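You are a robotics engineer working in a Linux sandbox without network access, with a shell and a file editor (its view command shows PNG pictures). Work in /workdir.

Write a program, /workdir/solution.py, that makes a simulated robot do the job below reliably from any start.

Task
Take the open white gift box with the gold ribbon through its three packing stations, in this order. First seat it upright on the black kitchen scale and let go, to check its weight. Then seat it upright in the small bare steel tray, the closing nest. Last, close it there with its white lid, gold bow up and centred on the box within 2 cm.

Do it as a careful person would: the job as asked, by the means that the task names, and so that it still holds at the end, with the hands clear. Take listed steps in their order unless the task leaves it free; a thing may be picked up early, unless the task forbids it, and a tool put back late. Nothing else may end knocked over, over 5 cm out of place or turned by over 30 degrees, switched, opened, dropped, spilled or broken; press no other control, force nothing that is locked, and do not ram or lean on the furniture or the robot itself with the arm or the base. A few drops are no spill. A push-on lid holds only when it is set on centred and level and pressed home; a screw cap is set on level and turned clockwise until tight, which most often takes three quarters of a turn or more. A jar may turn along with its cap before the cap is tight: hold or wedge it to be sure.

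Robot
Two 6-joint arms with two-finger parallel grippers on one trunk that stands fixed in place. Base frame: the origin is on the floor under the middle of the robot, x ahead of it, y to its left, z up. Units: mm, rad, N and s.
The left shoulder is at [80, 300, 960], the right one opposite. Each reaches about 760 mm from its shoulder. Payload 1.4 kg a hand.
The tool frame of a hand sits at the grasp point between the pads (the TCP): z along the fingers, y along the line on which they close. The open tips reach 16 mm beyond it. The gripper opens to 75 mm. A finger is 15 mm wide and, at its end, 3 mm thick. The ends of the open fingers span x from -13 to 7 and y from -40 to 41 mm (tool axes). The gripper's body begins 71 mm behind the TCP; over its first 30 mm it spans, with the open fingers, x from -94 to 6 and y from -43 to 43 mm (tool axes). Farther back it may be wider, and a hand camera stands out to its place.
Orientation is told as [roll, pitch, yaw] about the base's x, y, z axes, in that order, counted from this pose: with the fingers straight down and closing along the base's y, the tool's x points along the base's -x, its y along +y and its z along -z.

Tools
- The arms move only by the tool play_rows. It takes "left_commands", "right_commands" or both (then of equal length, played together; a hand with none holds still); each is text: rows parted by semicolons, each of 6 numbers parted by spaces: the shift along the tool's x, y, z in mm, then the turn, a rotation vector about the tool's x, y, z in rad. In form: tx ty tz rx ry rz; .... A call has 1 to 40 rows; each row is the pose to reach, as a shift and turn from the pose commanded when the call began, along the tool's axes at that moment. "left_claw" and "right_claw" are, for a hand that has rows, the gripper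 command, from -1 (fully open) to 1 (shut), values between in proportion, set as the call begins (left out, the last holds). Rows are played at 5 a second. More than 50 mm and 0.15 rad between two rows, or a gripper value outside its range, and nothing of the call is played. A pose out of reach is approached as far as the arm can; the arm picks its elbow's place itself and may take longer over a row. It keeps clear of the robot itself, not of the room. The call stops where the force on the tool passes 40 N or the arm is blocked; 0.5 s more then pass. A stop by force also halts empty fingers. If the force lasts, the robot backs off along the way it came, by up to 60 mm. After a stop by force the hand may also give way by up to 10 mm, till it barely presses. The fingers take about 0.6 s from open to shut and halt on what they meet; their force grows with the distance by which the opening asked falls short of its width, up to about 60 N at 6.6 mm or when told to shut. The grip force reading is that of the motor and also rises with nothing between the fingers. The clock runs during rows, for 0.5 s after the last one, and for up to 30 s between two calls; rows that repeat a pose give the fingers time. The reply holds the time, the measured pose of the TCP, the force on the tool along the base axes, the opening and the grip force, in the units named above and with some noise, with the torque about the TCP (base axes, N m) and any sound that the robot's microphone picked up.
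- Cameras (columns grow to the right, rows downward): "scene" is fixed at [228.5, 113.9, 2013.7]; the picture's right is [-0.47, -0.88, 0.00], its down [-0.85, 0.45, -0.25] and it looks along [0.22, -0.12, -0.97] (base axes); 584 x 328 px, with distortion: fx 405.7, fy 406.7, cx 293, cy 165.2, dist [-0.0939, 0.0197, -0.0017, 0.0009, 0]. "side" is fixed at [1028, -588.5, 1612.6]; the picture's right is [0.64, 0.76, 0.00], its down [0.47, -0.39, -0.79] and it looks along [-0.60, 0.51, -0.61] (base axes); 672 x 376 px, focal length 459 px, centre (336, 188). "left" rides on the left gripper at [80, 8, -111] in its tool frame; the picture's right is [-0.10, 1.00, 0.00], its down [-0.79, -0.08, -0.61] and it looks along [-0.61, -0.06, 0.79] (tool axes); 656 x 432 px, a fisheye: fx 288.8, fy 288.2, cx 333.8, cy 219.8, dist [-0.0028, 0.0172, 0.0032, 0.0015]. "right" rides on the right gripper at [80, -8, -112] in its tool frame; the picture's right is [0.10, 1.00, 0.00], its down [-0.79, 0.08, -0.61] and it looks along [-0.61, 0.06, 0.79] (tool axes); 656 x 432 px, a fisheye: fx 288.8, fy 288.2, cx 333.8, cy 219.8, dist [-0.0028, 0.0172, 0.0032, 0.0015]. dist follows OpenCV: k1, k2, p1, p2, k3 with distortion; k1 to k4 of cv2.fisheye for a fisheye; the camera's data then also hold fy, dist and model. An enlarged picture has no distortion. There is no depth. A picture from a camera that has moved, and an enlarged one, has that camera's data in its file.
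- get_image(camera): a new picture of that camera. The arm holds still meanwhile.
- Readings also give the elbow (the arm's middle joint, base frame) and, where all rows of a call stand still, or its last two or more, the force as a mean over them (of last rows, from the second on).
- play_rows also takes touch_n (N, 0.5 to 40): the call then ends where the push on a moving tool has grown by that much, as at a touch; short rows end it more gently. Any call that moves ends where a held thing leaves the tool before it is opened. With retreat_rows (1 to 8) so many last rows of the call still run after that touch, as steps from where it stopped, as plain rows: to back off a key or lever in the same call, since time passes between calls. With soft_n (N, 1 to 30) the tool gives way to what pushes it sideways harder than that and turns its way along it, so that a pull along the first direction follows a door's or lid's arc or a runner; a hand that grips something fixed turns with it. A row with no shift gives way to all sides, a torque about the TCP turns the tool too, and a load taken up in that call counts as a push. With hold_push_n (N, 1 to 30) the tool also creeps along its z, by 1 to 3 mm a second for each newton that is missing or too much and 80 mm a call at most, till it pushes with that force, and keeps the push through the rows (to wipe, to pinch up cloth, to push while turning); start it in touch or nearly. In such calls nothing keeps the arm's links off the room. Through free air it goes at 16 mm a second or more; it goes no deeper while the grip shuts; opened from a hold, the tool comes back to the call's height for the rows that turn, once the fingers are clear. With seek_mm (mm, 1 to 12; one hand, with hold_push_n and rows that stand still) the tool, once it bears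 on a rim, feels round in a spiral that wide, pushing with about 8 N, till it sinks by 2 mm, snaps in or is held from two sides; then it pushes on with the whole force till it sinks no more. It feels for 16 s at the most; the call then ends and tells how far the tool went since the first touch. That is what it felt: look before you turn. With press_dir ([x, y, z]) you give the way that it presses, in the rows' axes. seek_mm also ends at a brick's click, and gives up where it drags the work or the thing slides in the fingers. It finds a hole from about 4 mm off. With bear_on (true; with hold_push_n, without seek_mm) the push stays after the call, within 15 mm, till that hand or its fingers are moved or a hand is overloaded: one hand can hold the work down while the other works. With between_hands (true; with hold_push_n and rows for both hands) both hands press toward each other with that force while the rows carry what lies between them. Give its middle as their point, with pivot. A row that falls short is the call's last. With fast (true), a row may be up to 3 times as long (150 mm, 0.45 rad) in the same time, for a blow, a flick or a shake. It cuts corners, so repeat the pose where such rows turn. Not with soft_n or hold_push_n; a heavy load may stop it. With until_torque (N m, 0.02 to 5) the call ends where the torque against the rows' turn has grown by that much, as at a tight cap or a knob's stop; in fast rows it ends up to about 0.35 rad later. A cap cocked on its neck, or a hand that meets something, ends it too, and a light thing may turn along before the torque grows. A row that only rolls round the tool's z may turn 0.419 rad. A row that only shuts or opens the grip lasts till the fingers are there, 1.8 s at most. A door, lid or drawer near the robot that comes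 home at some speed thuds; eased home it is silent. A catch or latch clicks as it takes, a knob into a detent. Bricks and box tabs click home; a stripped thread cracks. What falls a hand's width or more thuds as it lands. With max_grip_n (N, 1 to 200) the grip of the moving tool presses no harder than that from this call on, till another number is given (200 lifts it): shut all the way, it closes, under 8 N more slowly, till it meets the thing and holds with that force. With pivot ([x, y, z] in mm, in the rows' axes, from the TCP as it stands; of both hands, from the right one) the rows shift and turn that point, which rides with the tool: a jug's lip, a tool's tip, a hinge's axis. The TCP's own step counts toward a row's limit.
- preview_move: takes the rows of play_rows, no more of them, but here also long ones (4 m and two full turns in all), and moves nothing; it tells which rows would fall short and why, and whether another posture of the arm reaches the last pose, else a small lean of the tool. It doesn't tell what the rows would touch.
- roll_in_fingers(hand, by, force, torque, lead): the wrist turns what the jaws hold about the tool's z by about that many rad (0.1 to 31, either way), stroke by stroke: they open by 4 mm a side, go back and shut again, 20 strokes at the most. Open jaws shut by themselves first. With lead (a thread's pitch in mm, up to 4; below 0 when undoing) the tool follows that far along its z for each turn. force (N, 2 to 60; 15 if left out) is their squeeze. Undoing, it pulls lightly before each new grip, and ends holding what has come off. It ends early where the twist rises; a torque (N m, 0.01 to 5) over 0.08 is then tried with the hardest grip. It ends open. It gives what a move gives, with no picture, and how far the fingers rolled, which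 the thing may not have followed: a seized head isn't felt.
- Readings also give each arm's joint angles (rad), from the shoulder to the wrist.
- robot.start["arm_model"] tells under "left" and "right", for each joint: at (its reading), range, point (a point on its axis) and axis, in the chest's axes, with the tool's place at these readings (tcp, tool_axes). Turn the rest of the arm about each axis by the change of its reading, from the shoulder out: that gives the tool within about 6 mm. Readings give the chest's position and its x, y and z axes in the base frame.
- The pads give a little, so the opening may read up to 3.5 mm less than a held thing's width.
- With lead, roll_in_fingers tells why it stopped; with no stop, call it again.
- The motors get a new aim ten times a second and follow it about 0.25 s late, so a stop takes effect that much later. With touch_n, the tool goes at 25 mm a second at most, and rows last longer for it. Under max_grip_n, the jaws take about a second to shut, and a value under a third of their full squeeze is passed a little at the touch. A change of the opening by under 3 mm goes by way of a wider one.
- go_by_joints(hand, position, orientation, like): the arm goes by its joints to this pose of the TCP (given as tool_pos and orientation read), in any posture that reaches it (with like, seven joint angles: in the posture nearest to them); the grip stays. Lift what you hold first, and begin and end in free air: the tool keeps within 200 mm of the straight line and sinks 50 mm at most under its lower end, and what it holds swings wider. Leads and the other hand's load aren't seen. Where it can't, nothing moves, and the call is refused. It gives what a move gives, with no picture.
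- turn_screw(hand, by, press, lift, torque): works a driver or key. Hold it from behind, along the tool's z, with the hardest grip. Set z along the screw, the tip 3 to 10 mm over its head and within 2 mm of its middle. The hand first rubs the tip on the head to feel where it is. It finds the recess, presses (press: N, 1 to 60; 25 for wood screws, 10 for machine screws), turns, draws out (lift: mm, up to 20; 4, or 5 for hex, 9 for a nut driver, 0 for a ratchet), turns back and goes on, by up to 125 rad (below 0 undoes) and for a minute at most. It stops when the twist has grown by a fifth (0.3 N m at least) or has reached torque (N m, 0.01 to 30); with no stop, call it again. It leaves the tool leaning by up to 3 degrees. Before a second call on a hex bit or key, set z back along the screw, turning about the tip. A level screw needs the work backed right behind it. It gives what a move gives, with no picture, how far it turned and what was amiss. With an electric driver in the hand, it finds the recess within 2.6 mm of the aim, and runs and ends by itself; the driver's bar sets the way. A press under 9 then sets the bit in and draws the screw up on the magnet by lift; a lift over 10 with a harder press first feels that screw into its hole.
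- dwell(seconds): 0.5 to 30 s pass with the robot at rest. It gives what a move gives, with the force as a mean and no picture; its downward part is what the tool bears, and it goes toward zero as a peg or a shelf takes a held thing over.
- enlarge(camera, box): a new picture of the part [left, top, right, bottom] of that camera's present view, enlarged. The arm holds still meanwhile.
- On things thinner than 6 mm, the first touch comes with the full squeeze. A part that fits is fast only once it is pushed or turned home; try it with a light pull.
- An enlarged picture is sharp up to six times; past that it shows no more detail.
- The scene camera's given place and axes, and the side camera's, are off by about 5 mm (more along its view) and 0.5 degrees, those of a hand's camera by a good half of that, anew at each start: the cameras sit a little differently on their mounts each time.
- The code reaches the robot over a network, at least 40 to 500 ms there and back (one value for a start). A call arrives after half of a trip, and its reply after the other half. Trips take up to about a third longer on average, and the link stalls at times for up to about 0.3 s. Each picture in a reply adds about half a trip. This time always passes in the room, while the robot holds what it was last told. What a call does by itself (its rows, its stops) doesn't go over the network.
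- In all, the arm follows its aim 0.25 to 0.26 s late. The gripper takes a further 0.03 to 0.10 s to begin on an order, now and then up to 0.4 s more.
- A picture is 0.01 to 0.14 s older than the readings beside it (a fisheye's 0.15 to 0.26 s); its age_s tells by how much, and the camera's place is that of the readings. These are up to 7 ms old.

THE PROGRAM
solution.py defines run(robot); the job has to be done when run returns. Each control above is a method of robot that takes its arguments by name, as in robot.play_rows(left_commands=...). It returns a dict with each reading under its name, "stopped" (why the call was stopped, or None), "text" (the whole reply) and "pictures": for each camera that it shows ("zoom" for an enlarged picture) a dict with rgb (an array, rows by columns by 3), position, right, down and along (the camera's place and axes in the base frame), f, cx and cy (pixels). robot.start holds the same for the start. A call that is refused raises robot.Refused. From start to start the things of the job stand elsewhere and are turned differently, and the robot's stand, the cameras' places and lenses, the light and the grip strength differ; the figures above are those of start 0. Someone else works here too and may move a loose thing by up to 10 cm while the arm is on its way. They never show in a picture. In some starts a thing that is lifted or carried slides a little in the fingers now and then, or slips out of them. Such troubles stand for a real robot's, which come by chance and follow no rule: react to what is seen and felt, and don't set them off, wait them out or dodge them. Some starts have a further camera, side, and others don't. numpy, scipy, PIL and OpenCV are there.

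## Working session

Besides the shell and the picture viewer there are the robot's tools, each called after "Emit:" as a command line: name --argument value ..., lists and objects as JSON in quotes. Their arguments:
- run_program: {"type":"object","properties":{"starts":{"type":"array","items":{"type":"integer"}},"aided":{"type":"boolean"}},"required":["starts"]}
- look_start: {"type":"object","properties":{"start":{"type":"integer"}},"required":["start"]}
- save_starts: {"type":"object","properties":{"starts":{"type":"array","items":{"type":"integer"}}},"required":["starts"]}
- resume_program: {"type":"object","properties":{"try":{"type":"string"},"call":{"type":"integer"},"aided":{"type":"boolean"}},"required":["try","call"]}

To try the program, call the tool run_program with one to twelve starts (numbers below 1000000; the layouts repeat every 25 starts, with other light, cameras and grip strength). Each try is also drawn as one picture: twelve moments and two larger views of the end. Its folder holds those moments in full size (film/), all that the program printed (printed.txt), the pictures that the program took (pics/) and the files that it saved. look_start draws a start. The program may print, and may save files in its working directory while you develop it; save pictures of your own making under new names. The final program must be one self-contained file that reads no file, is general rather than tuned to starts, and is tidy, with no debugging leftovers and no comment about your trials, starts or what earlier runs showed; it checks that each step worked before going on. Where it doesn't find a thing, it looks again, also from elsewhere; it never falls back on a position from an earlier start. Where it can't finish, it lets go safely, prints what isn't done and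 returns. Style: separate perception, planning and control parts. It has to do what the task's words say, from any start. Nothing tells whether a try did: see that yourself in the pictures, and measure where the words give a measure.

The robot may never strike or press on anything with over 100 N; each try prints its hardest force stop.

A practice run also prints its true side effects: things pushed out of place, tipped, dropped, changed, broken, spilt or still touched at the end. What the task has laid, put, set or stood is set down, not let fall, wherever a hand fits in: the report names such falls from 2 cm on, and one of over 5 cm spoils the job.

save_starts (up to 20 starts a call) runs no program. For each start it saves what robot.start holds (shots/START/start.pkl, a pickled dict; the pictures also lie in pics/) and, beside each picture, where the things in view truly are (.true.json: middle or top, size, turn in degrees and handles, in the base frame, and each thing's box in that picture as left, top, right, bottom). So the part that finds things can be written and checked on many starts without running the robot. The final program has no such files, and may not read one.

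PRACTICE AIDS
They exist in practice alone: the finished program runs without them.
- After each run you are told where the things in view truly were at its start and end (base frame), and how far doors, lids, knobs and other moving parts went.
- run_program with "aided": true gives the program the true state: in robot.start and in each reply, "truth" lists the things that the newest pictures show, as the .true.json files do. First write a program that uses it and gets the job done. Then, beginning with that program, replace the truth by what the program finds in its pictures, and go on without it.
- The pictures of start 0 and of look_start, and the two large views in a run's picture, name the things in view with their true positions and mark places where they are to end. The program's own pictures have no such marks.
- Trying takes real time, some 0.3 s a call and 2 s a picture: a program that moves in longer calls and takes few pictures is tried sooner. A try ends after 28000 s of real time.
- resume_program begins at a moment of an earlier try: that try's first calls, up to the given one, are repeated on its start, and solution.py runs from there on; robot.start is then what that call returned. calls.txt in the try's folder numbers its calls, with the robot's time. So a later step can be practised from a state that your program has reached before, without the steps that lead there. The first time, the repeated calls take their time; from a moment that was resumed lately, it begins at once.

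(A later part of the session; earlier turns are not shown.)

Emit:
run_program --starts '[14,16,11,20,21,22,23,24,0,2,18,19]' --aided true

```text
start 14: the program ran to its end; ended at 224 s after 143 calls; force stops 0; side effects: none; picture: runs/015_start14/film.png
truly, at the start (base frame, mm): gift box middle [524.0, 152.0, 958.0], turned -44.0 degrees; kitchen scale pan top [628.0, -50.0, 928.0], turned -90.0 degrees; drip tray top [563.0, -274.0, 912.0], turned -12.0 degrees; box lid middle [565.0, -485.0, 936.0], turned 16.0 degrees; drip tray middle [562.0, -277.0, 915.0], turned -12.0 degrees; kitchen scale tare button middle [524.0, -105.0, 929.0], slid to -0.0 (shut 0.0, open 2.0); thermometer key middle [750.0, 362.0, 924.0], slid to -0.0 (shut 0.0, open 2.0); probe thermometer middle [750.0, 460.0, 917.0], turned -90.0 degrees; kitchen scale middle [610.0, -50.0, 919.0], turned -90.0 degrees; label drawer middle [637.0, -20.0, 829.0], slid to 0.0 (shut 0.0, open 300.0); wick drawer middle [637.0, 670.0, 829.0], slid to 0.0 (shut 0.0, open 300.0)
truly, at the end (base frame, mm): gift box middle [570.0, -278.0, 962.0], turned -13.0 degrees; kitchen scale pan top [628.0, -50.0, 928.0], turned -90.0 degrees; drip tray top [563.0, -274.0, 912.0], turned -12.0 degrees; box lid middle [570.0, -279.0, 1011.0], turned -13.0 degrees; drip tray middle [562.0, -277.0, 915.0], turned -12.0 degrees
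truly, parts that move: kitchen scale tare button slides from 0 (shut) to 2 (open) mm: -0 at the start, -0 to -0 on the way, -0 at the end; thermometer key slides from 0 (shut) to 2 (open) mm: -0 at the start, -0 to -0 on the way, -0 at the end; label drawer slides from 0 (shut) to 300 (open) mm: 0 at the start, 0 to 0 on the way, 0 at the end; wick drawer slides from 0 (shut) to 300 (open) mm: 0 at the start, 0 to 0 on the way, 0 at the end; tool drawer slides from 0 (shut) to 300 (open) mm: 0 at the start, 0 to 0 on the way, 0 at the end

start 16: the program ran to its end; ended at 240 s after 197 calls; force stops 0; side effects: none; picture: runs/015_start16/film.png
truly, at the start (base frame, mm): gift box middle [504.0, 351.0, 958.0], turned 105.0 degrees; kitchen scale pan top [578.0, 150.0, 928.0], turned -90.0 degrees; drip tray top [507.0, -58.0, 912.0], turned 154.0 degrees; box lid middle [468.0, -321.0, 936.0], turned 46.0 degrees; tool drawer middle [587.0, -580.0, 829.0], slid to 0.0 (shut 0.0, open 300.0)
truly, at the end (base frame, mm): gift box middle [514.0, -57.0, 962.0], turned 64.0 degrees; kitchen scale pan top [578.0, 150.0, 928.0], turned -90.0 degrees; drip tray top [507.0, -58.0, 912.0], turned 154.0 degrees; box lid middle [514.0, -56.0, 1011.0], turned 64.0 degrees; kitchen scale tare button middle [474.0, 95.0, 929.0], slid to -0.0 (shut 0.0, open 2.0)
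truly, parts that move: tool drawer slides from 0 (shut) to 300 (open) mm: 0 at the start, 0 to 0 on the way, 0 at the end; kitchen scale tare button slides from 0 (shut) to 2 (open) mm: -0 at the start, -0 to -0 on the way, -0 at the end; label drawer slides from 0 (shut) to 300 (open) mm: 0 at the start, 0 to 0 on the way, 0 at the end; thermometer key slides from 0 (shut) to 2 (open) mm: -0 at the start, -0 to -0 on the way, -0 at the end

start 11: the program ran to its end; ended at 220 s after 156 calls; force stops 0; side effects: none; picture: runs/015_start11/film.png
truly, at the start (base frame, mm): gift box middle [565.0, 399.0, 958.0], turned -23.0 degrees; kitchen scale pan top [628.0, 150.0, 928.0], turned -90.0 degrees; drip tray top [587.0, -68.0, 912.0], turned -177.0 degrees; box lid middle [604.0, -253.0, 936.0], turned -52.0 degrees; kitchen scale tare button middle [524.0, 95.0, 929.0], slid to -0.0 (shut 0.0, open 2.0); kitchen scale middle [610.0, 150.0, 919.0], turned -90.0 degrees; label drawer middle [637.0, 180.0, 829.0], slid to 0.0 (shut 0.0, open 300.0); drip tray middle [587.0, -65.0, 915.0], turned -177.0 degrees; tool drawer middle [637.0, -580.0, 829.0], slid to 0.0 (shut 0.0, open 300.0)
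truly, at the end (base frame, mm): gift box middle [606.0, -69.0, 962.0], turned -86.0 degrees; kitchen scale pan top [628.0, 150.0, 928.0], turned -90.0 degrees; drip tray top [593.0, -74.0, 912.0], turned -177.0 degrees; box lid middle [607.0, -69.0, 1011.0], turned 4.0 degrees
truly, parts that move: kitchen scale tare button slides from 0 (shut) to 2 (open) mm: -0 at the start, -0 to -0 on the way, -0 at the end; label drawer slides from 0 (shut) to 300 (open) mm: 0 at the start, 0 to 0 on the way, 0 at the end; tool drawer slides from 0 (shut) to 300 (open) mm: 0 at the start, 0 to 0 on the way, 0 at the end; thermometer key slides from 0 (shut) to 2 (open) mm: -0 at the start, -0 to -0 on the way, -0 at the end
Trouble: the box is not where it should be.

start 20: the program ran to its end; ended at 414 s after 311 calls; force stops 0; side effects: none; picture: runs/015_start20/film.png
truly, at the start (base frame, mm): gift box middle [580.0, 375.0, 958.0], turned -95.0 degrees; kitchen scale pan top [528.0, 200.0, 928.0], turned -90.0 degrees; drip tray top [484.0, -10.0, 912.0], turned -153.0 degrees; box lid middle [452.0, -239.0, 936.0], turned 147.0 degrees; kitchen scale tare button middle [424.0, 145.0, 929.0], slid to -0.0 (shut 0.0, open 2.0); kitchen scale middle [510.0, 200.0, 919.0], turned -90.0 degrees; label drawer middle [537.0, 230.0, 829.0], slid to 0.0 (shut 0.0, open 300.0); tool drawer middle [537.0, -530.0, 829.0], slid to 0.0 (shut 0.0, open 300.0); drip tray middle [483.0, -7.0, 915.0], turned -153.0 degrees
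truly, at the end (base frame, mm): gift box middle [500.0, 3.0, 962.0], turned -154.0 degrees; kitchen scale pan top [528.0, 200.0, 928.0], turned -90.0 degrees; drip tray top [484.0, -9.0, 912.0], turned -153.0 degrees; box lid middle [500.0, 4.0, 1011.0], turned -153.0 degrees; kitchen scale tare button middle [424.0, 145.0, 929.0], slid to -0.0 (shut 0.0, open 2.0); kitchen scale middle [510.0, 200.0, 919.0], turned -90.0 degrees; tool drawer middle [537.0, -530.0, 829.0], slid to 0.0 (shut 0.0, open 300.0)
truly, parts that move: kitchen scale tare button slides from 0 (shut) to 2 (open) mm: -0 at the start, -0 to -0 on the way, -0 at the end; label drawer slides from 0 (shut) to 300 (open) mm: 0 at the start, 0 to 0 on the way, 0 at the end; tool drawer slides from 0 (shut) to 300 (open) mm: 0 at the start, 0 to 0 on the way, 0 at the end; thermometer key slides from 0 (shut) to 2 (open) mm: -0 at the start, -0 to -0 on the way, -0 at the end
Trouble: the left hand does not see the box where it was.
Trouble: the lid does not go down onto the box.

start 21: the program ran to its end; ended at 255 s after 198 calls; force stops 0; side effects: none; picture: runs/015_start21/film.png
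truly, at the start (base frame, mm): gift box middle [642.0, 352.0, 958.0], turned -16.0 degrees; kitchen scale pan top [578.0, 100.0, 928.0], turned -90.0 degrees; drip tray top [538.0, -90.0, 912.0], turned 169.0 degrees; box lid middle [511.0, -299.0, 936.0], turned 49.0 degrees; kitchen scale tare button middle [474.0, 45.0, 929.0], slid to -0.0 (shut 0.0, open 2.0); drip tray middle [539.0, -87.0, 915.0], turned 169.0 degrees; kitchen scale middle [560.0, 100.0, 919.0], turned -90.0 degrees; label drawer middle [587.0, 130.0, 829.0], slid to 0.0 (shut 0.0, open 300.0); tool drawer middle [587.0, -630.0, 829.0], slid to 0.0 (shut 0.0, open 300.0); thermometer key middle [700.0, 512.0, 924.0], slid to -0.0 (shut 0.0, open 2.0)
truly, at the end (base frame, mm): gift box middle [544.0, -86.0, 962.0], turned -11.0 degrees; kitchen scale pan top [578.0, 100.0, 928.0], turned -90.0 degrees; drip tray top [538.0, -90.0, 912.0], turned 169.0 degrees; box lid middle [545.0, -86.0, 1011.0], turned -11.0 degrees
truly, parts that move: kitchen scale tare button slides from 0 (shut) to 2 (open) mm: -0 at the start, -0 to -0 on the way, -0 at the end; label drawer slides from 0 (shut) to 300 (open) mm: 0 at the start, 0 to 0 on the way, 0 at the end; tool drawer slides from 0 (shut) to 300 (open) mm: 0 at the start, 0 to 0 on the way, 0 at the end; thermometer key slides from 0 (shut) to 2 (open) mm: -0 at the start, -0 to -0 on the way, -0 at the end; dial turns from 0 (shut) to 355 (open) degrees: 0 at the start, 0 to 0 on the way, 0 at the end

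start 22: the program ran to its end; ended at 402 s after 252 calls; force stops 0; side effects: none; picture: runs/015_start22/film.png
truly, at the start (base frame, mm): gift box middle [534.0, 337.0, 958.0], turned -93.0 degrees; kitchen scale pan top [578.0, 100.0, 928.0], turned -90.0 degrees; drip tray top [519.0, -110.0, 912.0], turned 15.0 degrees; box lid middle [479.0, -435.0, 936.0], turned 100.0 degrees; drip tray middle [520.0, -113.0, 915.0], turned 15.0 degrees; kitchen scale tare button middle [474.0, 45.0, 929.0], slid to -0.0 (shut 0.0, open 2.0); probe thermometer middle [700.0, 610.0, 917.0], turned -90.0 degrees; wick drawer middle [587.0, 820.0, 829.0], slid to 0.0 (shut 0.0, open 300.0); tool drawer middle [587.0, -630.0, 829.0], slid to 0.0 (shut 0.0, open 300.0)
truly, at the end (base frame, mm): gift box middle [535.0, -108.0, 962.0], turned -165.0 degrees; kitchen scale pan top [578.0, 100.0, 928.0], turned -90.0 degrees; drip tray top [519.0, -110.0, 912.0], turned 15.0 degrees; box lid middle [535.0, -108.0, 1011.0], turned -165.0 degrees
truly, parts that move: kitchen scale tare button slides from 0 (shut) to 2 (open) mm: -0 at the start, -0 to -0 on the way, -0 at the end; wick drawer slides from 0 (shut) to 300 (open) mm: 0 at the start, 0 to 0 on the way, 0 at the end; tool drawer slides from 0 (shut) to 300 (open) mm: 0 at the start, 0 to 0 on the way, 0 at the end; label drawer slides from 0 (shut) to 300 (open) mm: 0 at the start, 0 to 0 on the way, 0 at the end; thermometer key slides from 0 (shut) to 2 (open) mm: -0 at the start, -0 to -0 on the way, -0 at the end; right hot plate heat dial turns from 210 (shut) to 0 (open) degrees: 210 at the start, 210 to 210 on the way, 210 at the end
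Trouble: the left hand does not see the box where it was.
Trouble: the box is not where it was.

start 23: the program ran to its end; ended at 893 s after 510 calls; force stops 0; side effects: none; picture: runs/015_start23/film.png
truly, at the start (base frame, mm): gift box middle [539.0, 370.0, 958.0], turned -166.0 degrees; kitchen scale pan top [528.0, 150.0, 928.0], turned -90.0 degrees; drip tray top [488.0, -120.0, 912.0], turned -85.0 degrees; box lid middle [481.0, -415.0, 936.0], turned -154.0 degrees; kitchen scale tare button middle [424.0, 95.0, 929.0], slid to -0.0 (shut 0.0, open 2.0); kitchen scale middle [510.0, 150.0, 919.0], turned -90.0 degrees; label drawer middle [537.0, 180.0, 829.0], slid to 0.0 (shut 0.0, open 300.0); tool drawer middle [537.0, -580.0, 829.0], slid to 0.0 (shut 0.0, open 300.0); drip tray middle [485.0, -120.0, 915.0], turned -85.0 degrees
truly, at the end (base frame, mm): gift box middle [486.0, -118.0, 962.0], turned 96.0 degrees; kitchen scale pan top [528.0, 150.0, 928.0], turned -90.0 degrees; drip tray top [488.0, -120.0, 912.0], turned -85.0 degrees; box lid middle [486.0, -118.0, 1011.0], turned -174.0 degrees; kitchen scale tare button middle [424.0, 95.0, 929.0], slid to -0.0 (shut 0.0, open 2.0); drip tray middle [485.0, -120.0, 915.0], turned -85.0 degrees; kitchen scale middle [510.0, 150.0, 919.0], turned -90.0 degrees; tool drawer middle [537.0, -580.0, 829.0], slid to 0.0 (shut 0.0, open 300.0)
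truly, parts that move: kitchen scale tare button slides from 0 (shut) to 2 (open) mm: -0 at the start, -0 to -0 on the way, -0 at the end; label drawer slides from 0 (shut) to 300 (open) mm: 0 at the start, 0 to 0 on the way, 0 at the end; tool drawer slides from 0 (shut) to 300 (open) mm: 0 at the start, 0 to 0 on the way, 0 at the end; thermometer key slides from 0 (shut) to 2 (open) mm: -0 at the start, -0 to -0 on the way, -0 at the end; dial turns from 0 (shut) to 355 (open) degrees: 0 at the start, 0 to 0 on the way, 0 at the end
Trouble: the lid is not where it should be.
Trouble: the right arm was stopped: stopped in row 11 (right hand): the held thing left the tool; the commanded pose is now the measured one.
Trouble: the lid is not where it should be.
Trouble: the lid is not where it should be.
Trouble: the lid is not where it should be.
Trouble: the lid is not where it should be.
Trouble: the lid does not sit right on the box.
Trouble: the box is no longer seated in the tray.

start 24: the program ran to its end; ended at 345 s after 295 calls; force stops 0; side effects: none; picture: runs/015_start24/film.png
truly, at the start (base frame, mm): gift box middle [492.0, 475.0, 958.0], turned -67.0 degrees; kitchen scale pan top [578.0, 200.0, 928.0], turned -90.0 degrees; drip tray top [473.0, -11.0, 912.0], turned 20.0 degrees; box lid middle [491.0, -341.0, 936.0], turned -158.0 degrees; drip tray middle [474.0, -14.0, 915.0], turned 20.0 degrees; tool drawer middle [587.0, -530.0, 829.0], slid to 0.0 (shut 0.0, open 300.0)
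truly, at the end (base frame, mm): gift box middle [478.0, -11.0, 962.0], turned -70.0 degrees; kitchen scale pan top [578.0, 200.0, 928.0], turned -90.0 degrees; drip tray top [473.0, -11.0, 912.0], turned 20.0 degrees; box lid middle [478.0, -11.0, 1011.0], turned -160.0 degrees; kitchen scale tare button middle [474.0, 145.0, 929.0], slid to -0.0 (shut 0.0, open 2.0); kitchen scale middle [560.0, 200.0, 919.0], turned -90.0 degrees
truly, parts that move: tool drawer slides from 0 (shut) to 300 (open) mm: 0 at the start, 0 to 0 on the way, 0 at the end; kitchen scale tare button slides from 0 (shut) to 2 (open) mm: -0 at the start, -0 to -0 on the way, -0 at the end; label drawer slides from 0 (shut) to 300 (open) mm: 0 at the start, 0 to 0 on the way, 0 at the end; thermometer key slides from 0 (shut) to 2 (open) mm: -0 at the start, -0 to -0 on the way, -0 at the end; wick drawer slides from 0 (shut) to 300 (open) mm: 0 at the start, 0 to 0 on the way, 0 at the end
Trouble: the box does not go down onto the tray.
Trouble: the right hand does not see the things where they were.
Trouble: with this grip the box is out of reach.
Trouble: the box is not where it was.

start 0: the program ran to its end; ended at 190 s after 154 calls; force stops 0; side effects: none; picture: runs/015_start0/film.png
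truly, at the start (base frame, mm): gift box middle [603.0, 342.0, 958.0], turned 44.0 degrees; kitchen scale pan top [528.0, 150.0, 928.0], turned -90.0 degrees; drip tray top [497.0, -140.0, 912.0], turned -176.0 degrees; box lid middle [489.0, -341.0, 936.0], turned -155.0 degrees; kitchen scale tare button middle [424.0, 95.0, 929.0], slid to -0.0 (shut 0.0, open 2.0); kitchen scale middle [510.0, 150.0, 919.0], turned -90.0 degrees; label drawer middle [537.0, 180.0, 829.0], slid to 0.0 (shut 0.0, open 300.0); tool drawer middle [537.0, -580.0, 829.0], slid to 0.0 (shut 0.0, open 300.0); drip tray middle [497.0, -137.0, 915.0], turned -176.0 degrees
truly, at the end (base frame, mm): gift box middle [499.0, -136.0, 962.0], turned -86.0 degrees; kitchen scale pan top [528.0, 150.0, 928.0], turned -90.0 degrees; drip tray top [497.0, -140.0, 912.0], turned -176.0 degrees; box lid middle [499.0, -136.0, 1011.0], turned -175.0 degrees; kitchen scale tare button middle [424.0, 95.0, 929.0], slid to -0.0 (shut 0.0, open 2.0); kitchen scale middle [510.0, 150.0, 919.0], turned -90.0 degrees; drip tray middle [497.0, -137.0, 915.0], turned -176.0 degrees; tool drawer middle [537.0, -580.0, 829.0], slid to 0.0 (shut 0.0, open 300.0)
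truly, parts that move: kitchen scale tare button slides from 0 (shut) to 2 (open) mm: -0 at the start, -0 to -0 on the way, -0 at the end; label drawer slides from 0 (shut) to 300 (open) mm: 0 at the start, 0 to 0 on the way, 0 at the end; tool drawer slides from 0 (shut) to 300 (open) mm: 0 at the start, 0 to 0 on the way, 0 at the end; thermometer key slides from 0 (shut) to 2 (open) mm: -0 at the start, -0 to -0 on the way, -0 at the end; dial turns from 0 (shut) to 355 (open) degrees: 0 at the start, 0 to 0 on the way, 0 at the end
Trouble: the left hand does not see the box where it was.

start 2: the program ran to its end; ended at 164 s after 138 calls; force stops 0; side effects: none; picture: runs/015_start2/film.png
truly, at the start (base frame, mm): gift box middle [484.0, 426.0, 958.0], turned -66.0 degrees; kitchen scale pan top [528.0, 200.0, 928.0], turned -90.0 degrees; drip tray top [472.0, -39.0, 912.0], turned -10.0 degrees; box lid middle [428.0, -243.0, 936.0], turned -65.0 degrees; tool drawer middle [537.0, -530.0, 829.0], slid to 0.0 (shut 0.0, open 300.0); kitchen scale tare button middle [424.0, 145.0, 929.0], slid to -0.0 (shut 0.0, open 2.0)
truly, at the end (base frame, mm): gift box middle [474.0, -42.0, 962.0], turned -100.0 degrees; kitchen scale pan top [528.0, 200.0, 928.0], turned -90.0 degrees; drip tray top [472.0, -39.0, 912.0], turned -10.0 degrees; box lid middle [474.0, -42.0, 1011.0], turned -10.0 degrees; kitchen scale tare button middle [424.0, 145.0, 929.0], slid to -0.0 (shut 0.0, open 2.0); kitchen scale middle [510.0, 200.0, 919.0], turned -90.0 degrees; tool drawer middle [537.0, -530.0, 829.0], slid to 0.0 (shut 0.0, open 300.0); label drawer middle [537.0, 230.0, 829.0], slid to 0.0 (shut 0.0, open 300.0)
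truly, parts that move: tool drawer slides from 0 (shut) to 300 (open) mm: 0 at the start, 0 to 0 on the way, 0 at the end; kitchen scale tare button slides from 0 (shut) to 2 (open) mm: -0 at the start, -0 to -0 on the way, -0 at the end; label drawer slides from 0 (shut) to 300 (open) mm: 0 at the start, 0 to 0 on the way, 0 at the end; thermometer key slides from 0 (shut) to 2 (open) mm: -0 at the start, -0 to -0 on the way, -0 at the end

start 18: the program ran to its end; ended at 551 s after 296 calls; force stops 0; side effects: none; picture: runs/015_start18/film.png
truly, at the start (base frame, mm): gift box middle [522.0, 457.0, 958.0], turned 125.0 degrees; kitchen scale pan top [528.0, 150.0, 928.0], turned -90.0 degrees; drip tray top [458.0, -45.0, 912.0], turned -10.0 degrees; box lid middle [476.0, -251.0, 936.0], turned -10.0 degrees; tool drawer middle [537.0, -580.0, 829.0], slid to 0.0 (shut 0.0, open 300.0)
truly, at the end (base frame, mm): gift box middle [464.0, -48.0, 962.0], turned 84.0 degrees; kitchen scale pan top [528.0, 150.0, 928.0], turned -90.0 degrees; drip tray top [459.0, -44.0, 912.0], turned -7.0 degrees; box lid middle [464.0, -48.0, 1011.0], turned -5.0 degrees; kitchen scale tare button middle [424.0, 95.0, 929.0], slid to -0.0 (shut 0.0, open 2.0); kitchen scale middle [510.0, 150.0, 919.0], turned -90.0 degrees; tool drawer middle [537.0, -580.0, 829.0], slid to 0.0 (shut 0.0, open 300.0)
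truly, parts that move: tool drawer slides from 0 (shut) to 300 (open) mm: 0 at the start, 0 to 0 on the way, 0 at the end; kitchen scale tare button slides from 0 (shut) to 2 (open) mm: -0 at the start, -0 to -0 on the way, -0 at the end; label drawer slides from 0 (shut) to 300 (open) mm: 0 at the start, 0 to 0 on the way, 0 at the end; thermometer key slides from 0 (shut) to 2 (open) mm: -0 at the start, -0 to -0 on the way, -0 at the end; wick drawer slides from 0 (shut) to 300 (open) mm: 0 at the start, 0 to 0 on the way, 0 at the end
Trouble: the lid is not where it should be.
Trouble: the closed box does not sit right in the tray.
Trouble: the box is no longer seated in the tray.

start 19: the program ran to its end; ended at 1173 s after 697 calls; force stops 0; side effects: none; picture: runs/015_start19/film.png
truly, at the start (base frame, mm): gift box middle [475.0, 431.0, 958.0], turned -68.0 degrees; kitchen scale pan top [528.0, 150.0, 928.0], turned -90.0 degrees; drip tray top [460.0, -63.0, 912.0], turned -171.0 degrees; box lid middle [480.0, -313.0, 936.0], turned -54.0 degrees; tool drawer middle [537.0, -580.0, 829.0], slid to 0.0 (shut 0.0, open 300.0)
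truly, at the end (base frame, mm): gift box middle [449.0, -69.0, 962.0], turned -80.0 degrees; kitchen scale pan top [528.0, 150.0, 928.0], turned -90.0 degrees; drip tray top [459.0, -69.0, 912.0], turned -170.0 degrees; box lid middle [480.0, -375.0, 936.0], turned 33.0 degrees; kitchen scale tare button middle [424.0, 95.0, 929.0], slid to -0.0 (shut 0.0, open 2.0); kitchen scale middle [510.0, 150.0, 919.0], turned -90.0 degrees; drip tray middle [459.0, -66.0, 915.0], turned -170.0 degrees; label drawer middle [537.0, 180.0, 829.0], slid to 0.0 (shut 0.0, open 300.0); curled label strip middle [682.0, -69.0, 927.0], turned -91.0 degrees; candle glass middle [768.0, -7.0, 956.0], turned -91.0 degrees; tool drawer middle [537.0, -580.0, 829.0], slid to 0.0 (shut 0.0, open 300.0)
truly, parts that move: tool drawer slides from 0 (shut) to 300 (open) mm: 0 at the start, 0 to 0 on the way, 0 at the end; kitchen scale tare button slides from 0 (shut) to 2 (open) mm: -0 at the start, -0 to -0 on the way, -0 at the end; label drawer slides from 0 (shut) to 300 (open) mm: 0 at the start, 0 to 0 on the way, 0 at the end; wick drawer slides from 0 (shut) to 300 (open) mm: 0 at the start, 0 to 0 on the way, 0 at the end; thermometer key slides from 0 (shut) to 2 (open) mm: -0 at the start, -0 to -0 on the way, -0 at the end
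Trouble: the box is not where it was.
Trouble: the box is not where it was.
Trouble: the box is not where it was.
Trouble: the box is no longer seated in the tray.
Trouble: the box is not where it was.
Trouble: the box is not where it was.
Trouble: the box is not where it was.
Trouble: the box is not where it was.
Trouble: the box is not where it was.
Trouble: the box is not where it was.
Trouble: the box is not where it was.
Trouble: the box is not where it was.
Not done: close the box with its lid.
```

```bash
cd /workdir; ls; ls runs | tail -20; wc -l src/*; cat dev/show.sh dev/build.sh
```

```text
__pycache__
dev
pics
runs
shots
solution.py
src
start0
v
014_start11
014_start12
014_start13
014_start14
014_start16
014_start18
014_start19
014_start9
015_start0
015_start11
015_start14
015_start16
015_start18
015_start19
015_start2
015_start20
015_start21
015_start22
015_start23
015_start24
   85 src/a_head.py
  307 src/b_percept.py
  103 src/c_find.py
   67 src/d_solids.py
  251 src/e_world.py
  247 src/f_plan.py
  179 src/g_control.py
  371 src/h_job.py
 1610 total
show () 
{ 
    grep -v 'confirm .* True' runs/$1/debug.txt | grep -v 'stops so far' | awk -v a=$2 -v b=$3 '{n=substr($1,2)+0; if(n>=a&&n<=b)print}' | sed 's/  */ /g; s/watch //' | cut -c1-200
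}
#!/bin/bash
cd /workdir; cat src/[a-y]_*.py > solution.py
[ "$1" = clean ] || cat dev/z_debug.py >> solution.py
python3 -m py_compile solution.py && wc -l solution.py
```

```bash
cd /workdir; cat src/h_job.py
```

```text
# ================================================================ the job

# ahead: the seat's offset along the base's x; twists: the turns (degrees) that the thing may have
# on it; clear: the height above the seat at which the thing clears the base's top; aim and fair: the
# misplacement (along and across the base) allowed before lowering and at the end.
Station = namedtuple('Station', 'thing base ahead twists clear aim fair words')
WEIGH = Station('box', 'scale', PAN_AHEAD, (0, 15, -15, 30, -30), 0.0, (3.5, 3.0), (12, 12),
                'weigh the box on the scale')
NEST = Station('box', 'tray', 0.0, (0,), TRAY_RIM - TRAY_FLOOR, (5.0, 1.5), (28, 3.8),
               'seat the box in the tray')
CLOSE = Station('lid', 'box', 0.0, (0,), LID_OVERLAP + 2 * LID_HALF * HOOK_LEAN, (1.6, 1.6), (7, 7),
                'close the box with its lid')

HELD_OPENING = {'box': (1.2, 6.0), 'lid': (6.0, 40.0)}
GRIP_FORCE = 40
TRAVEL_GAP, HOVER_GAP = 34.0, 8.0
HOOK_SIZES = (1.0, 1.0, 0.6, 1.0, 0.75, 0.6)
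MOST_TROUBLES = 12


def straight_seat(world, station):
    return world[station.base].pose @ upright(station.ahead, 0, SUPPORTS[station.thing][station.base], 0)


def seat_of(world, station, like=None):
    """The thing's seated pose on its base: the allowed turn nearest to like, or to its own pose."""
    yaw = yaw_of(world[station.thing].pose if like is None else like)
    seats = [seat for twist in station.twists
             for seat in quarter_turns(straight_seat(world, station) @ turned(twist))]
    return min(seats, key=lambda seat: abs(wrap(yaw_of(seat) - yaw)))


def misplacement(world, station, goal):
    """How far the corners of the thing's foot lie off the goal, along and across the base."""
    corners = [BOX_HALF * (SIDES[k] + SIDES[k - 1]) for k in range(4)]
    off = carry_points(world[station.thing].pose, corners) - carry_points(goal, corners)
    return np.abs(off @ world[station.base].pose[:3, :2]).max(axis=0)


def is_seated(world, station, most_tilt=LEVEL):
    frame, seat = world[station.thing].pose, seat_of(world, station)
    return np.all(misplacement(world, station, seat) < station.fair) \
        and frame[2, 3] - seat[2, 3] < 7 and tilt_of(frame) < most_tilt


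class Watcher:
    """An arm whose camera watches a station from the side, out of the way of the busy solids."""

    def __init__(self, world, station, arm, busy):
        self.world, self.station, self.arm = world, station, arm
        seat = seat_of(world, station)
        self.lookout = plan_lookout(arm.chain, arm.mount, np.r_[seat[:2, 3], BENCH_Z + 65], busy,
                                    world.solids() + thing_solids(station.thing, seat),
                                    world.scene.pose[:3, 3])

    def post(self):
        self.arm.move(self.lookout, speed=150)
        self.arm.grip(OPEN, 2)
        if not self.world.orient(self.arm):
            raise Trouble(f'the {self.arm.side} hand does not see the things where they were')

    def watch(self, guess, reach_mm, may_be_hidden=False):
        name, base = self.station.thing, self.station.base
        thing_seen, base_seen = self.world.track(name, guess, base, self.arm, reach_mm)
        if not base_seen:
            raise Trouble(f'the {base} is not where it was')
        if not thing_seen and not may_be_hidden:
            raise Trouble(f'the {name} is not where it should be')


class Transfer:
    """One thing taken to its seat: one arm carries it while the other watches."""

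    def __init__(self, world, station):
        self.world, self.station, self.name = world, station, station.thing
        start, seat = world[self.name].pose, straight_seat(world, station)
        others = world.solids(but=[self.name])
        lowest = max(start[2, 3], seat[2, 3] + station.clear, BENCH_Z + SCALE_TOP) + TRAVEL_GAP
        lift_z = travel_height(self.name, start, seat_of(world, station), lowest, others)
        for self.plan in plan_moves(world.arms.values(), self.name, start, seat, station.twists,
                                    lift_z, others):
            self.holder, self.grasp, self.corner = self.plan.arm, self.plan.grasp, self.plan.corner
            self.origin = start @ self.plan.skew
            other_arm = next(arm for arm in world.arms.values() if arm is not self.holder)
            self.watcher = Watcher(world, station, other_arm, self.swept_solids())
            if self.watcher.lookout is not None:
                break
        else:
            raise Trouble(f'the arms cannot take the {self.name} to the {station.base}')
        self.easing = Easing(self.holder, difference(self.above(station.clear + 1),
                                                     self.above(station.clear))[:3])
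        self.reaching = False

    def run(self):
        try:
            self.watcher.post()
            self.pick()
            self.carry()
            self.set_down()
        except Trouble:
            self.put_back()
            raise
        finally:
            self.let_go()
        self.watcher.watch(self.world[self.name].pose, 8)
        debug('done', self)
        if not is_seated(self.world, self.station):
            raise Trouble(f'the {self.name} does not sit right on the {self.station.base}')

    # ---- where things are

    def above(self, height):
        return over_seat(seat_of(self.world, self.station, self.plan.goal), self.corner, height)

    def height(self):
        return self.world[self.name].pose[2, 3] - self.above(0)[2, 3]

    def entry(self):
        return self.above(self.plan.lift_z - self.above(0)[2, 3])

    def held_pose(self):
        return self.holder.tool @ inverse(self.grasp)

    def way(self, start, end):
        """Tool poses that carry the thing at its travel height from over start to end."""
        start = lifted(start, self.plan.lift_z)
        return [frame @ self.grasp for frame in (start, *between(start, end, 3))]

    def swept_solids(self):
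        chain = self.holder.chain
        tools = self.way(self.origin, self.entry()) + [backed(self.origin @ self.grasp, 110, 25)]
        return [solid for tool, angles in zip(tools, chain.solve(tools)[0])
                for solid in hand_solids(tool) + chain.link_solids(angles)]

    def deviation(self):
        """How far the thing is off its way down: sideways at its corners, and in lean."""
        goal = self.above(self.height())
        return misplacement(self.world, self.station, goal), tilt_of(inverse(goal) @ self.world[self.name].pose)

    # ---- checks

    def check_sight(self, doubt=None):
        if not self.world.sight(self.holder, self.name, doubt):
            raise Trouble(f'the {self.holder.side} hand does not see the {self.name} where it was')
        if doubt and self.world.has_moved(self.name):
            raise Trouble(f'the {self.name} has been moved')

    def check_reach(self, start):
        frames = start, lifted(start, self.plan.lift_z), self.entry(), self.above(0)
        if self.holder.margins([[frame @ self.grasp for frame in frames]])[0] < -0.1:
            raise Trouble(f'with this grip the {self.station.base} is out of reach')

    def holds(self):
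        low, high = HELD_OPENING[self.name]
        return self.holder.claw == SHUT and low < self.holder.opening < high

    def check_grip(self):
        if not self.holds():
            raise Trouble(f'the {self.name} is not in the fingers')

    def watch_held(self, reach_mm, may_be_hidden=False):
        """See where the held thing is, and from that how it now sits in the fingers."""
        self.check_grip()
        self.watcher.watch(self.held_pose(), reach_mm, may_be_hidden)
        self.grasp = inverse(self.world[self.name].pose) @ self.holder.tool
        debug('watch', self)

    # ---- steps

    def pick(self):
        """Close in on the thing in three stages, looking after each, and grip it."""
        world, arm = self.world, self.holder
        far = backed(self.origin @ self.grasp, 110, 25)
        arm.move(arm.chain.raised(far, BENCH_Z + 190), far, speed=130)
        self.check_sight()
        self.origin = world[self.name].pose @ self.plan.skew
        self.check_reach(self.origin)
        goal = self.origin @ self.grasp
        self.reaching = True
        arm.hoist(backed(goal, 55, 10), speed=80)
        self.check_sight((5, 1.5 * DEG))
        arm.hoist(shifted(goal, UP * 2), speed=50)
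        self.check_sight((3, 1 * DEG))
        arm.settle(goal)
        debug('at grasp', self)
        self.grasp = inverse(self.origin) @ arm.tool
        arm.grip(SHUT, 7, max_grip_n=GRIP_FORCE)
        debug('gripped', self)
        self.check_grip()

    def carry(self):
        """Lift the thing, see how it hangs, and take it to a place high over its seat."""
        self.holder.rise(self.plan.lift_z - self.origin[2, 3] + 100 * np.sin(tilt_of(self.origin)))
        self.watch_held(14, may_be_hidden=True)
        if self.station is CLOSE and not is_seated(self.world, NEST):
            raise Trouble('the box is no longer seated in the tray')
        self.check_reach(self.held_pose())
        self.holder.hoist(*self.way(self.held_pose(), self.entry()), speed=80)
        self.check_grip()
        self.easing.go(self.above(self.station.clear + TRAVEL_GAP - 10) @ self.grasp)
        self.watch_held(14)

    def align(self):
        """Bring the thing onto its way down, just clear of the base; each try widens the aim a little."""
        for tries in range(10):
            off, lean = self.deviation()
            low = self.height() < self.station.clear + HOVER_GAP + 8
            if low and max(*(off / self.station.aim), lean / (1.2 * DEG)) < 1 + 0.1 * tries:
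                return
            gap = HOVER_GAP + 6 * (off.max() > 7 or lean > 3 * DEG)
            self.easing.go(self.above(self.station.clear + gap) @ self.grasp)
            self.watch_held(6)
        raise Trouble(f'the {self.name} cannot be lined up with the {self.station.base}')

    def descend(self, aim):
        before = self.height()
        heights = np.linspace(before, aim, int(abs(before - aim) / 3) + 2)[1:]
        self.holder.follow([self.above(height) @ self.grasp for height in heights])
        self.watch_held(6)

    def lower(self, slack):
        """Lower the thing past the base's rim, then onto its seat. Tells whether it got there."""
        past_rim = self.station.clear / 3 + 1
        if self.height() > past_rim + 8:
            self.descend(past_rim)
        if self.height() > past_rim + 6:
            return False
        for _ in range(2):
            self.descend(-5)
            if self.height() < slack:
                return is_seated(self.world, self.station, most_tilt=3 * DEG)
            if self.station is not CLOSE:
                break
        return False

    def set_down(self):
        """Line up and lower; a thing that catches on the rim is lifted and tried a little differently."""
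        for tries, size in enumerate(HOOK_SIZES):
            self.corner = self.plan.corner * size
            if tries:
                self.holder.rise(self.station.clear + HOVER_GAP - self.height())
                self.watch_held(10)
                self.easing.go(self.above(self.station.clear + HOVER_GAP + 3) @ self.grasp)
                self.watch_held(8)
            self.align()
            if self.lower(slack=5 + tries):
                return
        raise Trouble(f'the {self.name} does not go down onto the {self.station.base}')

    def put_back(self):
        """Stand a thing that is still in the fingers where it last stood freely, or else where it is."""
        arm = self.holder
        if not self.holds():
            return
        places = [lifted(place, self.plan.lift_z) for place in quarter_turns(self.world.homes[self.name])]
        margins = arm.margins([[place @ self.grasp] for place in places])
        turns = [abs(wrap(yaw_of(place) - yaw_of(self.origin))) for place in places]
        place = places[np.argmax(np.minimum(margins, 0) - 0.05 * np.array(turns))]
        with suppress(Trouble):
            arm.rise(self.plan.lift_z - self.held_pose()[2, 3])
            arm.hoist(*self.way(self.held_pose(), place), speed=70)
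        if self.holds():
            foot = self.held_pose()[:3, 3]
            down = shifted(arm.tool, UP * (self.world.floor_under(self.name, foot) - 3 - foot[2]))
            arm.move(down, speed=40)
            arm.settle(down)

    def let_go(self):
        arm = self.holder
        if arm.claw == SHUT:
            arm.relax()
            arm.grip(-0.3, 5)
            arm.claw = OPEN
        if self.reaching:
            away = difference(backed(arm.tool, 50, 30), arm.tool)[:3]
            arm.glide([arm.chain.toward(arm.reading, away)], 60)
        arm.rest()


class Job:
    def __init__(self, robot):
        self.arms = {side: Arm(robot, side) for side in ('left', 'right')}
        self.world = World(robot, self.arms)
        self.other_cameras = [name for name in robot.start['pictures'] if name == 'side']
        self.undone = [WEIGH, NEST, CLOSE]

    def rest(self):
        for arm in self.arms.values():
            arm.rest()

    def find(self, name):
        """Look for a thing from above, and failing that from the side and with each hand."""
        world = self.world
        if world.look_for(name) or any(world.search(name, world.picture(camera))
                                       for camera in self.other_cameras):
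            return
        for arm in self.arms.values():
            for tool in arm.chain.search_poses():
                arm.move(tool, speed=150)
                view = world.picture(arm.side)
                arm.rest()
                if world.search(name, view):
                    return
        raise Trouble(f'the {name} is not to be seen')

    def survey(self):
        for name in ('scale', 'tray', 'box', 'lid'):
            self.find(name)
        self.world.calibrate()

    def box_is_covered(self):
        return self.world['lid'].pose[2, 3] > BENCH_Z + BOX_HEIGHT / 2

    def look_again(self, station):
        """Bring the bench up to date for a station; a box under its lid keeps its last place."""
        self.find(station.thing)
        if not (station is CLOSE and self.box_is_covered()):
            self.find(station.base)
        for name in KINDS:
            if name not in (station.thing, station.base):
                self.world.look_for(name)

    def inspect(self, station):
        """Look from the side at a thing that seems to be seated already."""
        for arm, other in (self.arms.values(), reversed(self.arms.values())):
            watcher = Watcher(self.world, station, arm, other.solids)
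            if watcher.lookout is not None:
                watcher.post()
                watcher.watch(self.world[station.thing].pose, 10)
                arm.rest()
                return

    def is_done(self, station):
        return is_seated(self.world, station) and (station is not CLOSE or is_seated(self.world, NEST))

    def advance(self):
        station = self.undone[0]
        self.look_again(station)
        if station is CLOSE and not is_seated(self.world, NEST) and not self.box_is_covered():
            self.undone.insert(0, NEST)
            raise Trouble('the box is no longer seated in the tray')
        if self.is_done(station):
            self.inspect(station)
        if not self.is_done(station):
            Transfer(self.world, station).run()
        self.rest()
        if self.is_done(station):
            self.undone.pop(0)
        else:
            raise Trouble('the closed box does not sit right in the tray')

    def run(self):
        troubles = 0
        while self.undone and troubles < MOST_TROUBLES:
            try:
                self.rest()
                if not self.world.calibrated:
                    self.survey()
                self.advance()
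            except Trouble as trouble:
                troubles += 1
                print(f'Trouble: {trouble}.')
                debug_say(trouble)
        if self.undone:
            print('Not done: ' + '; '.join(station.words for station in self.undone) + '.')


def run(robot):
    Job(robot).run()
```

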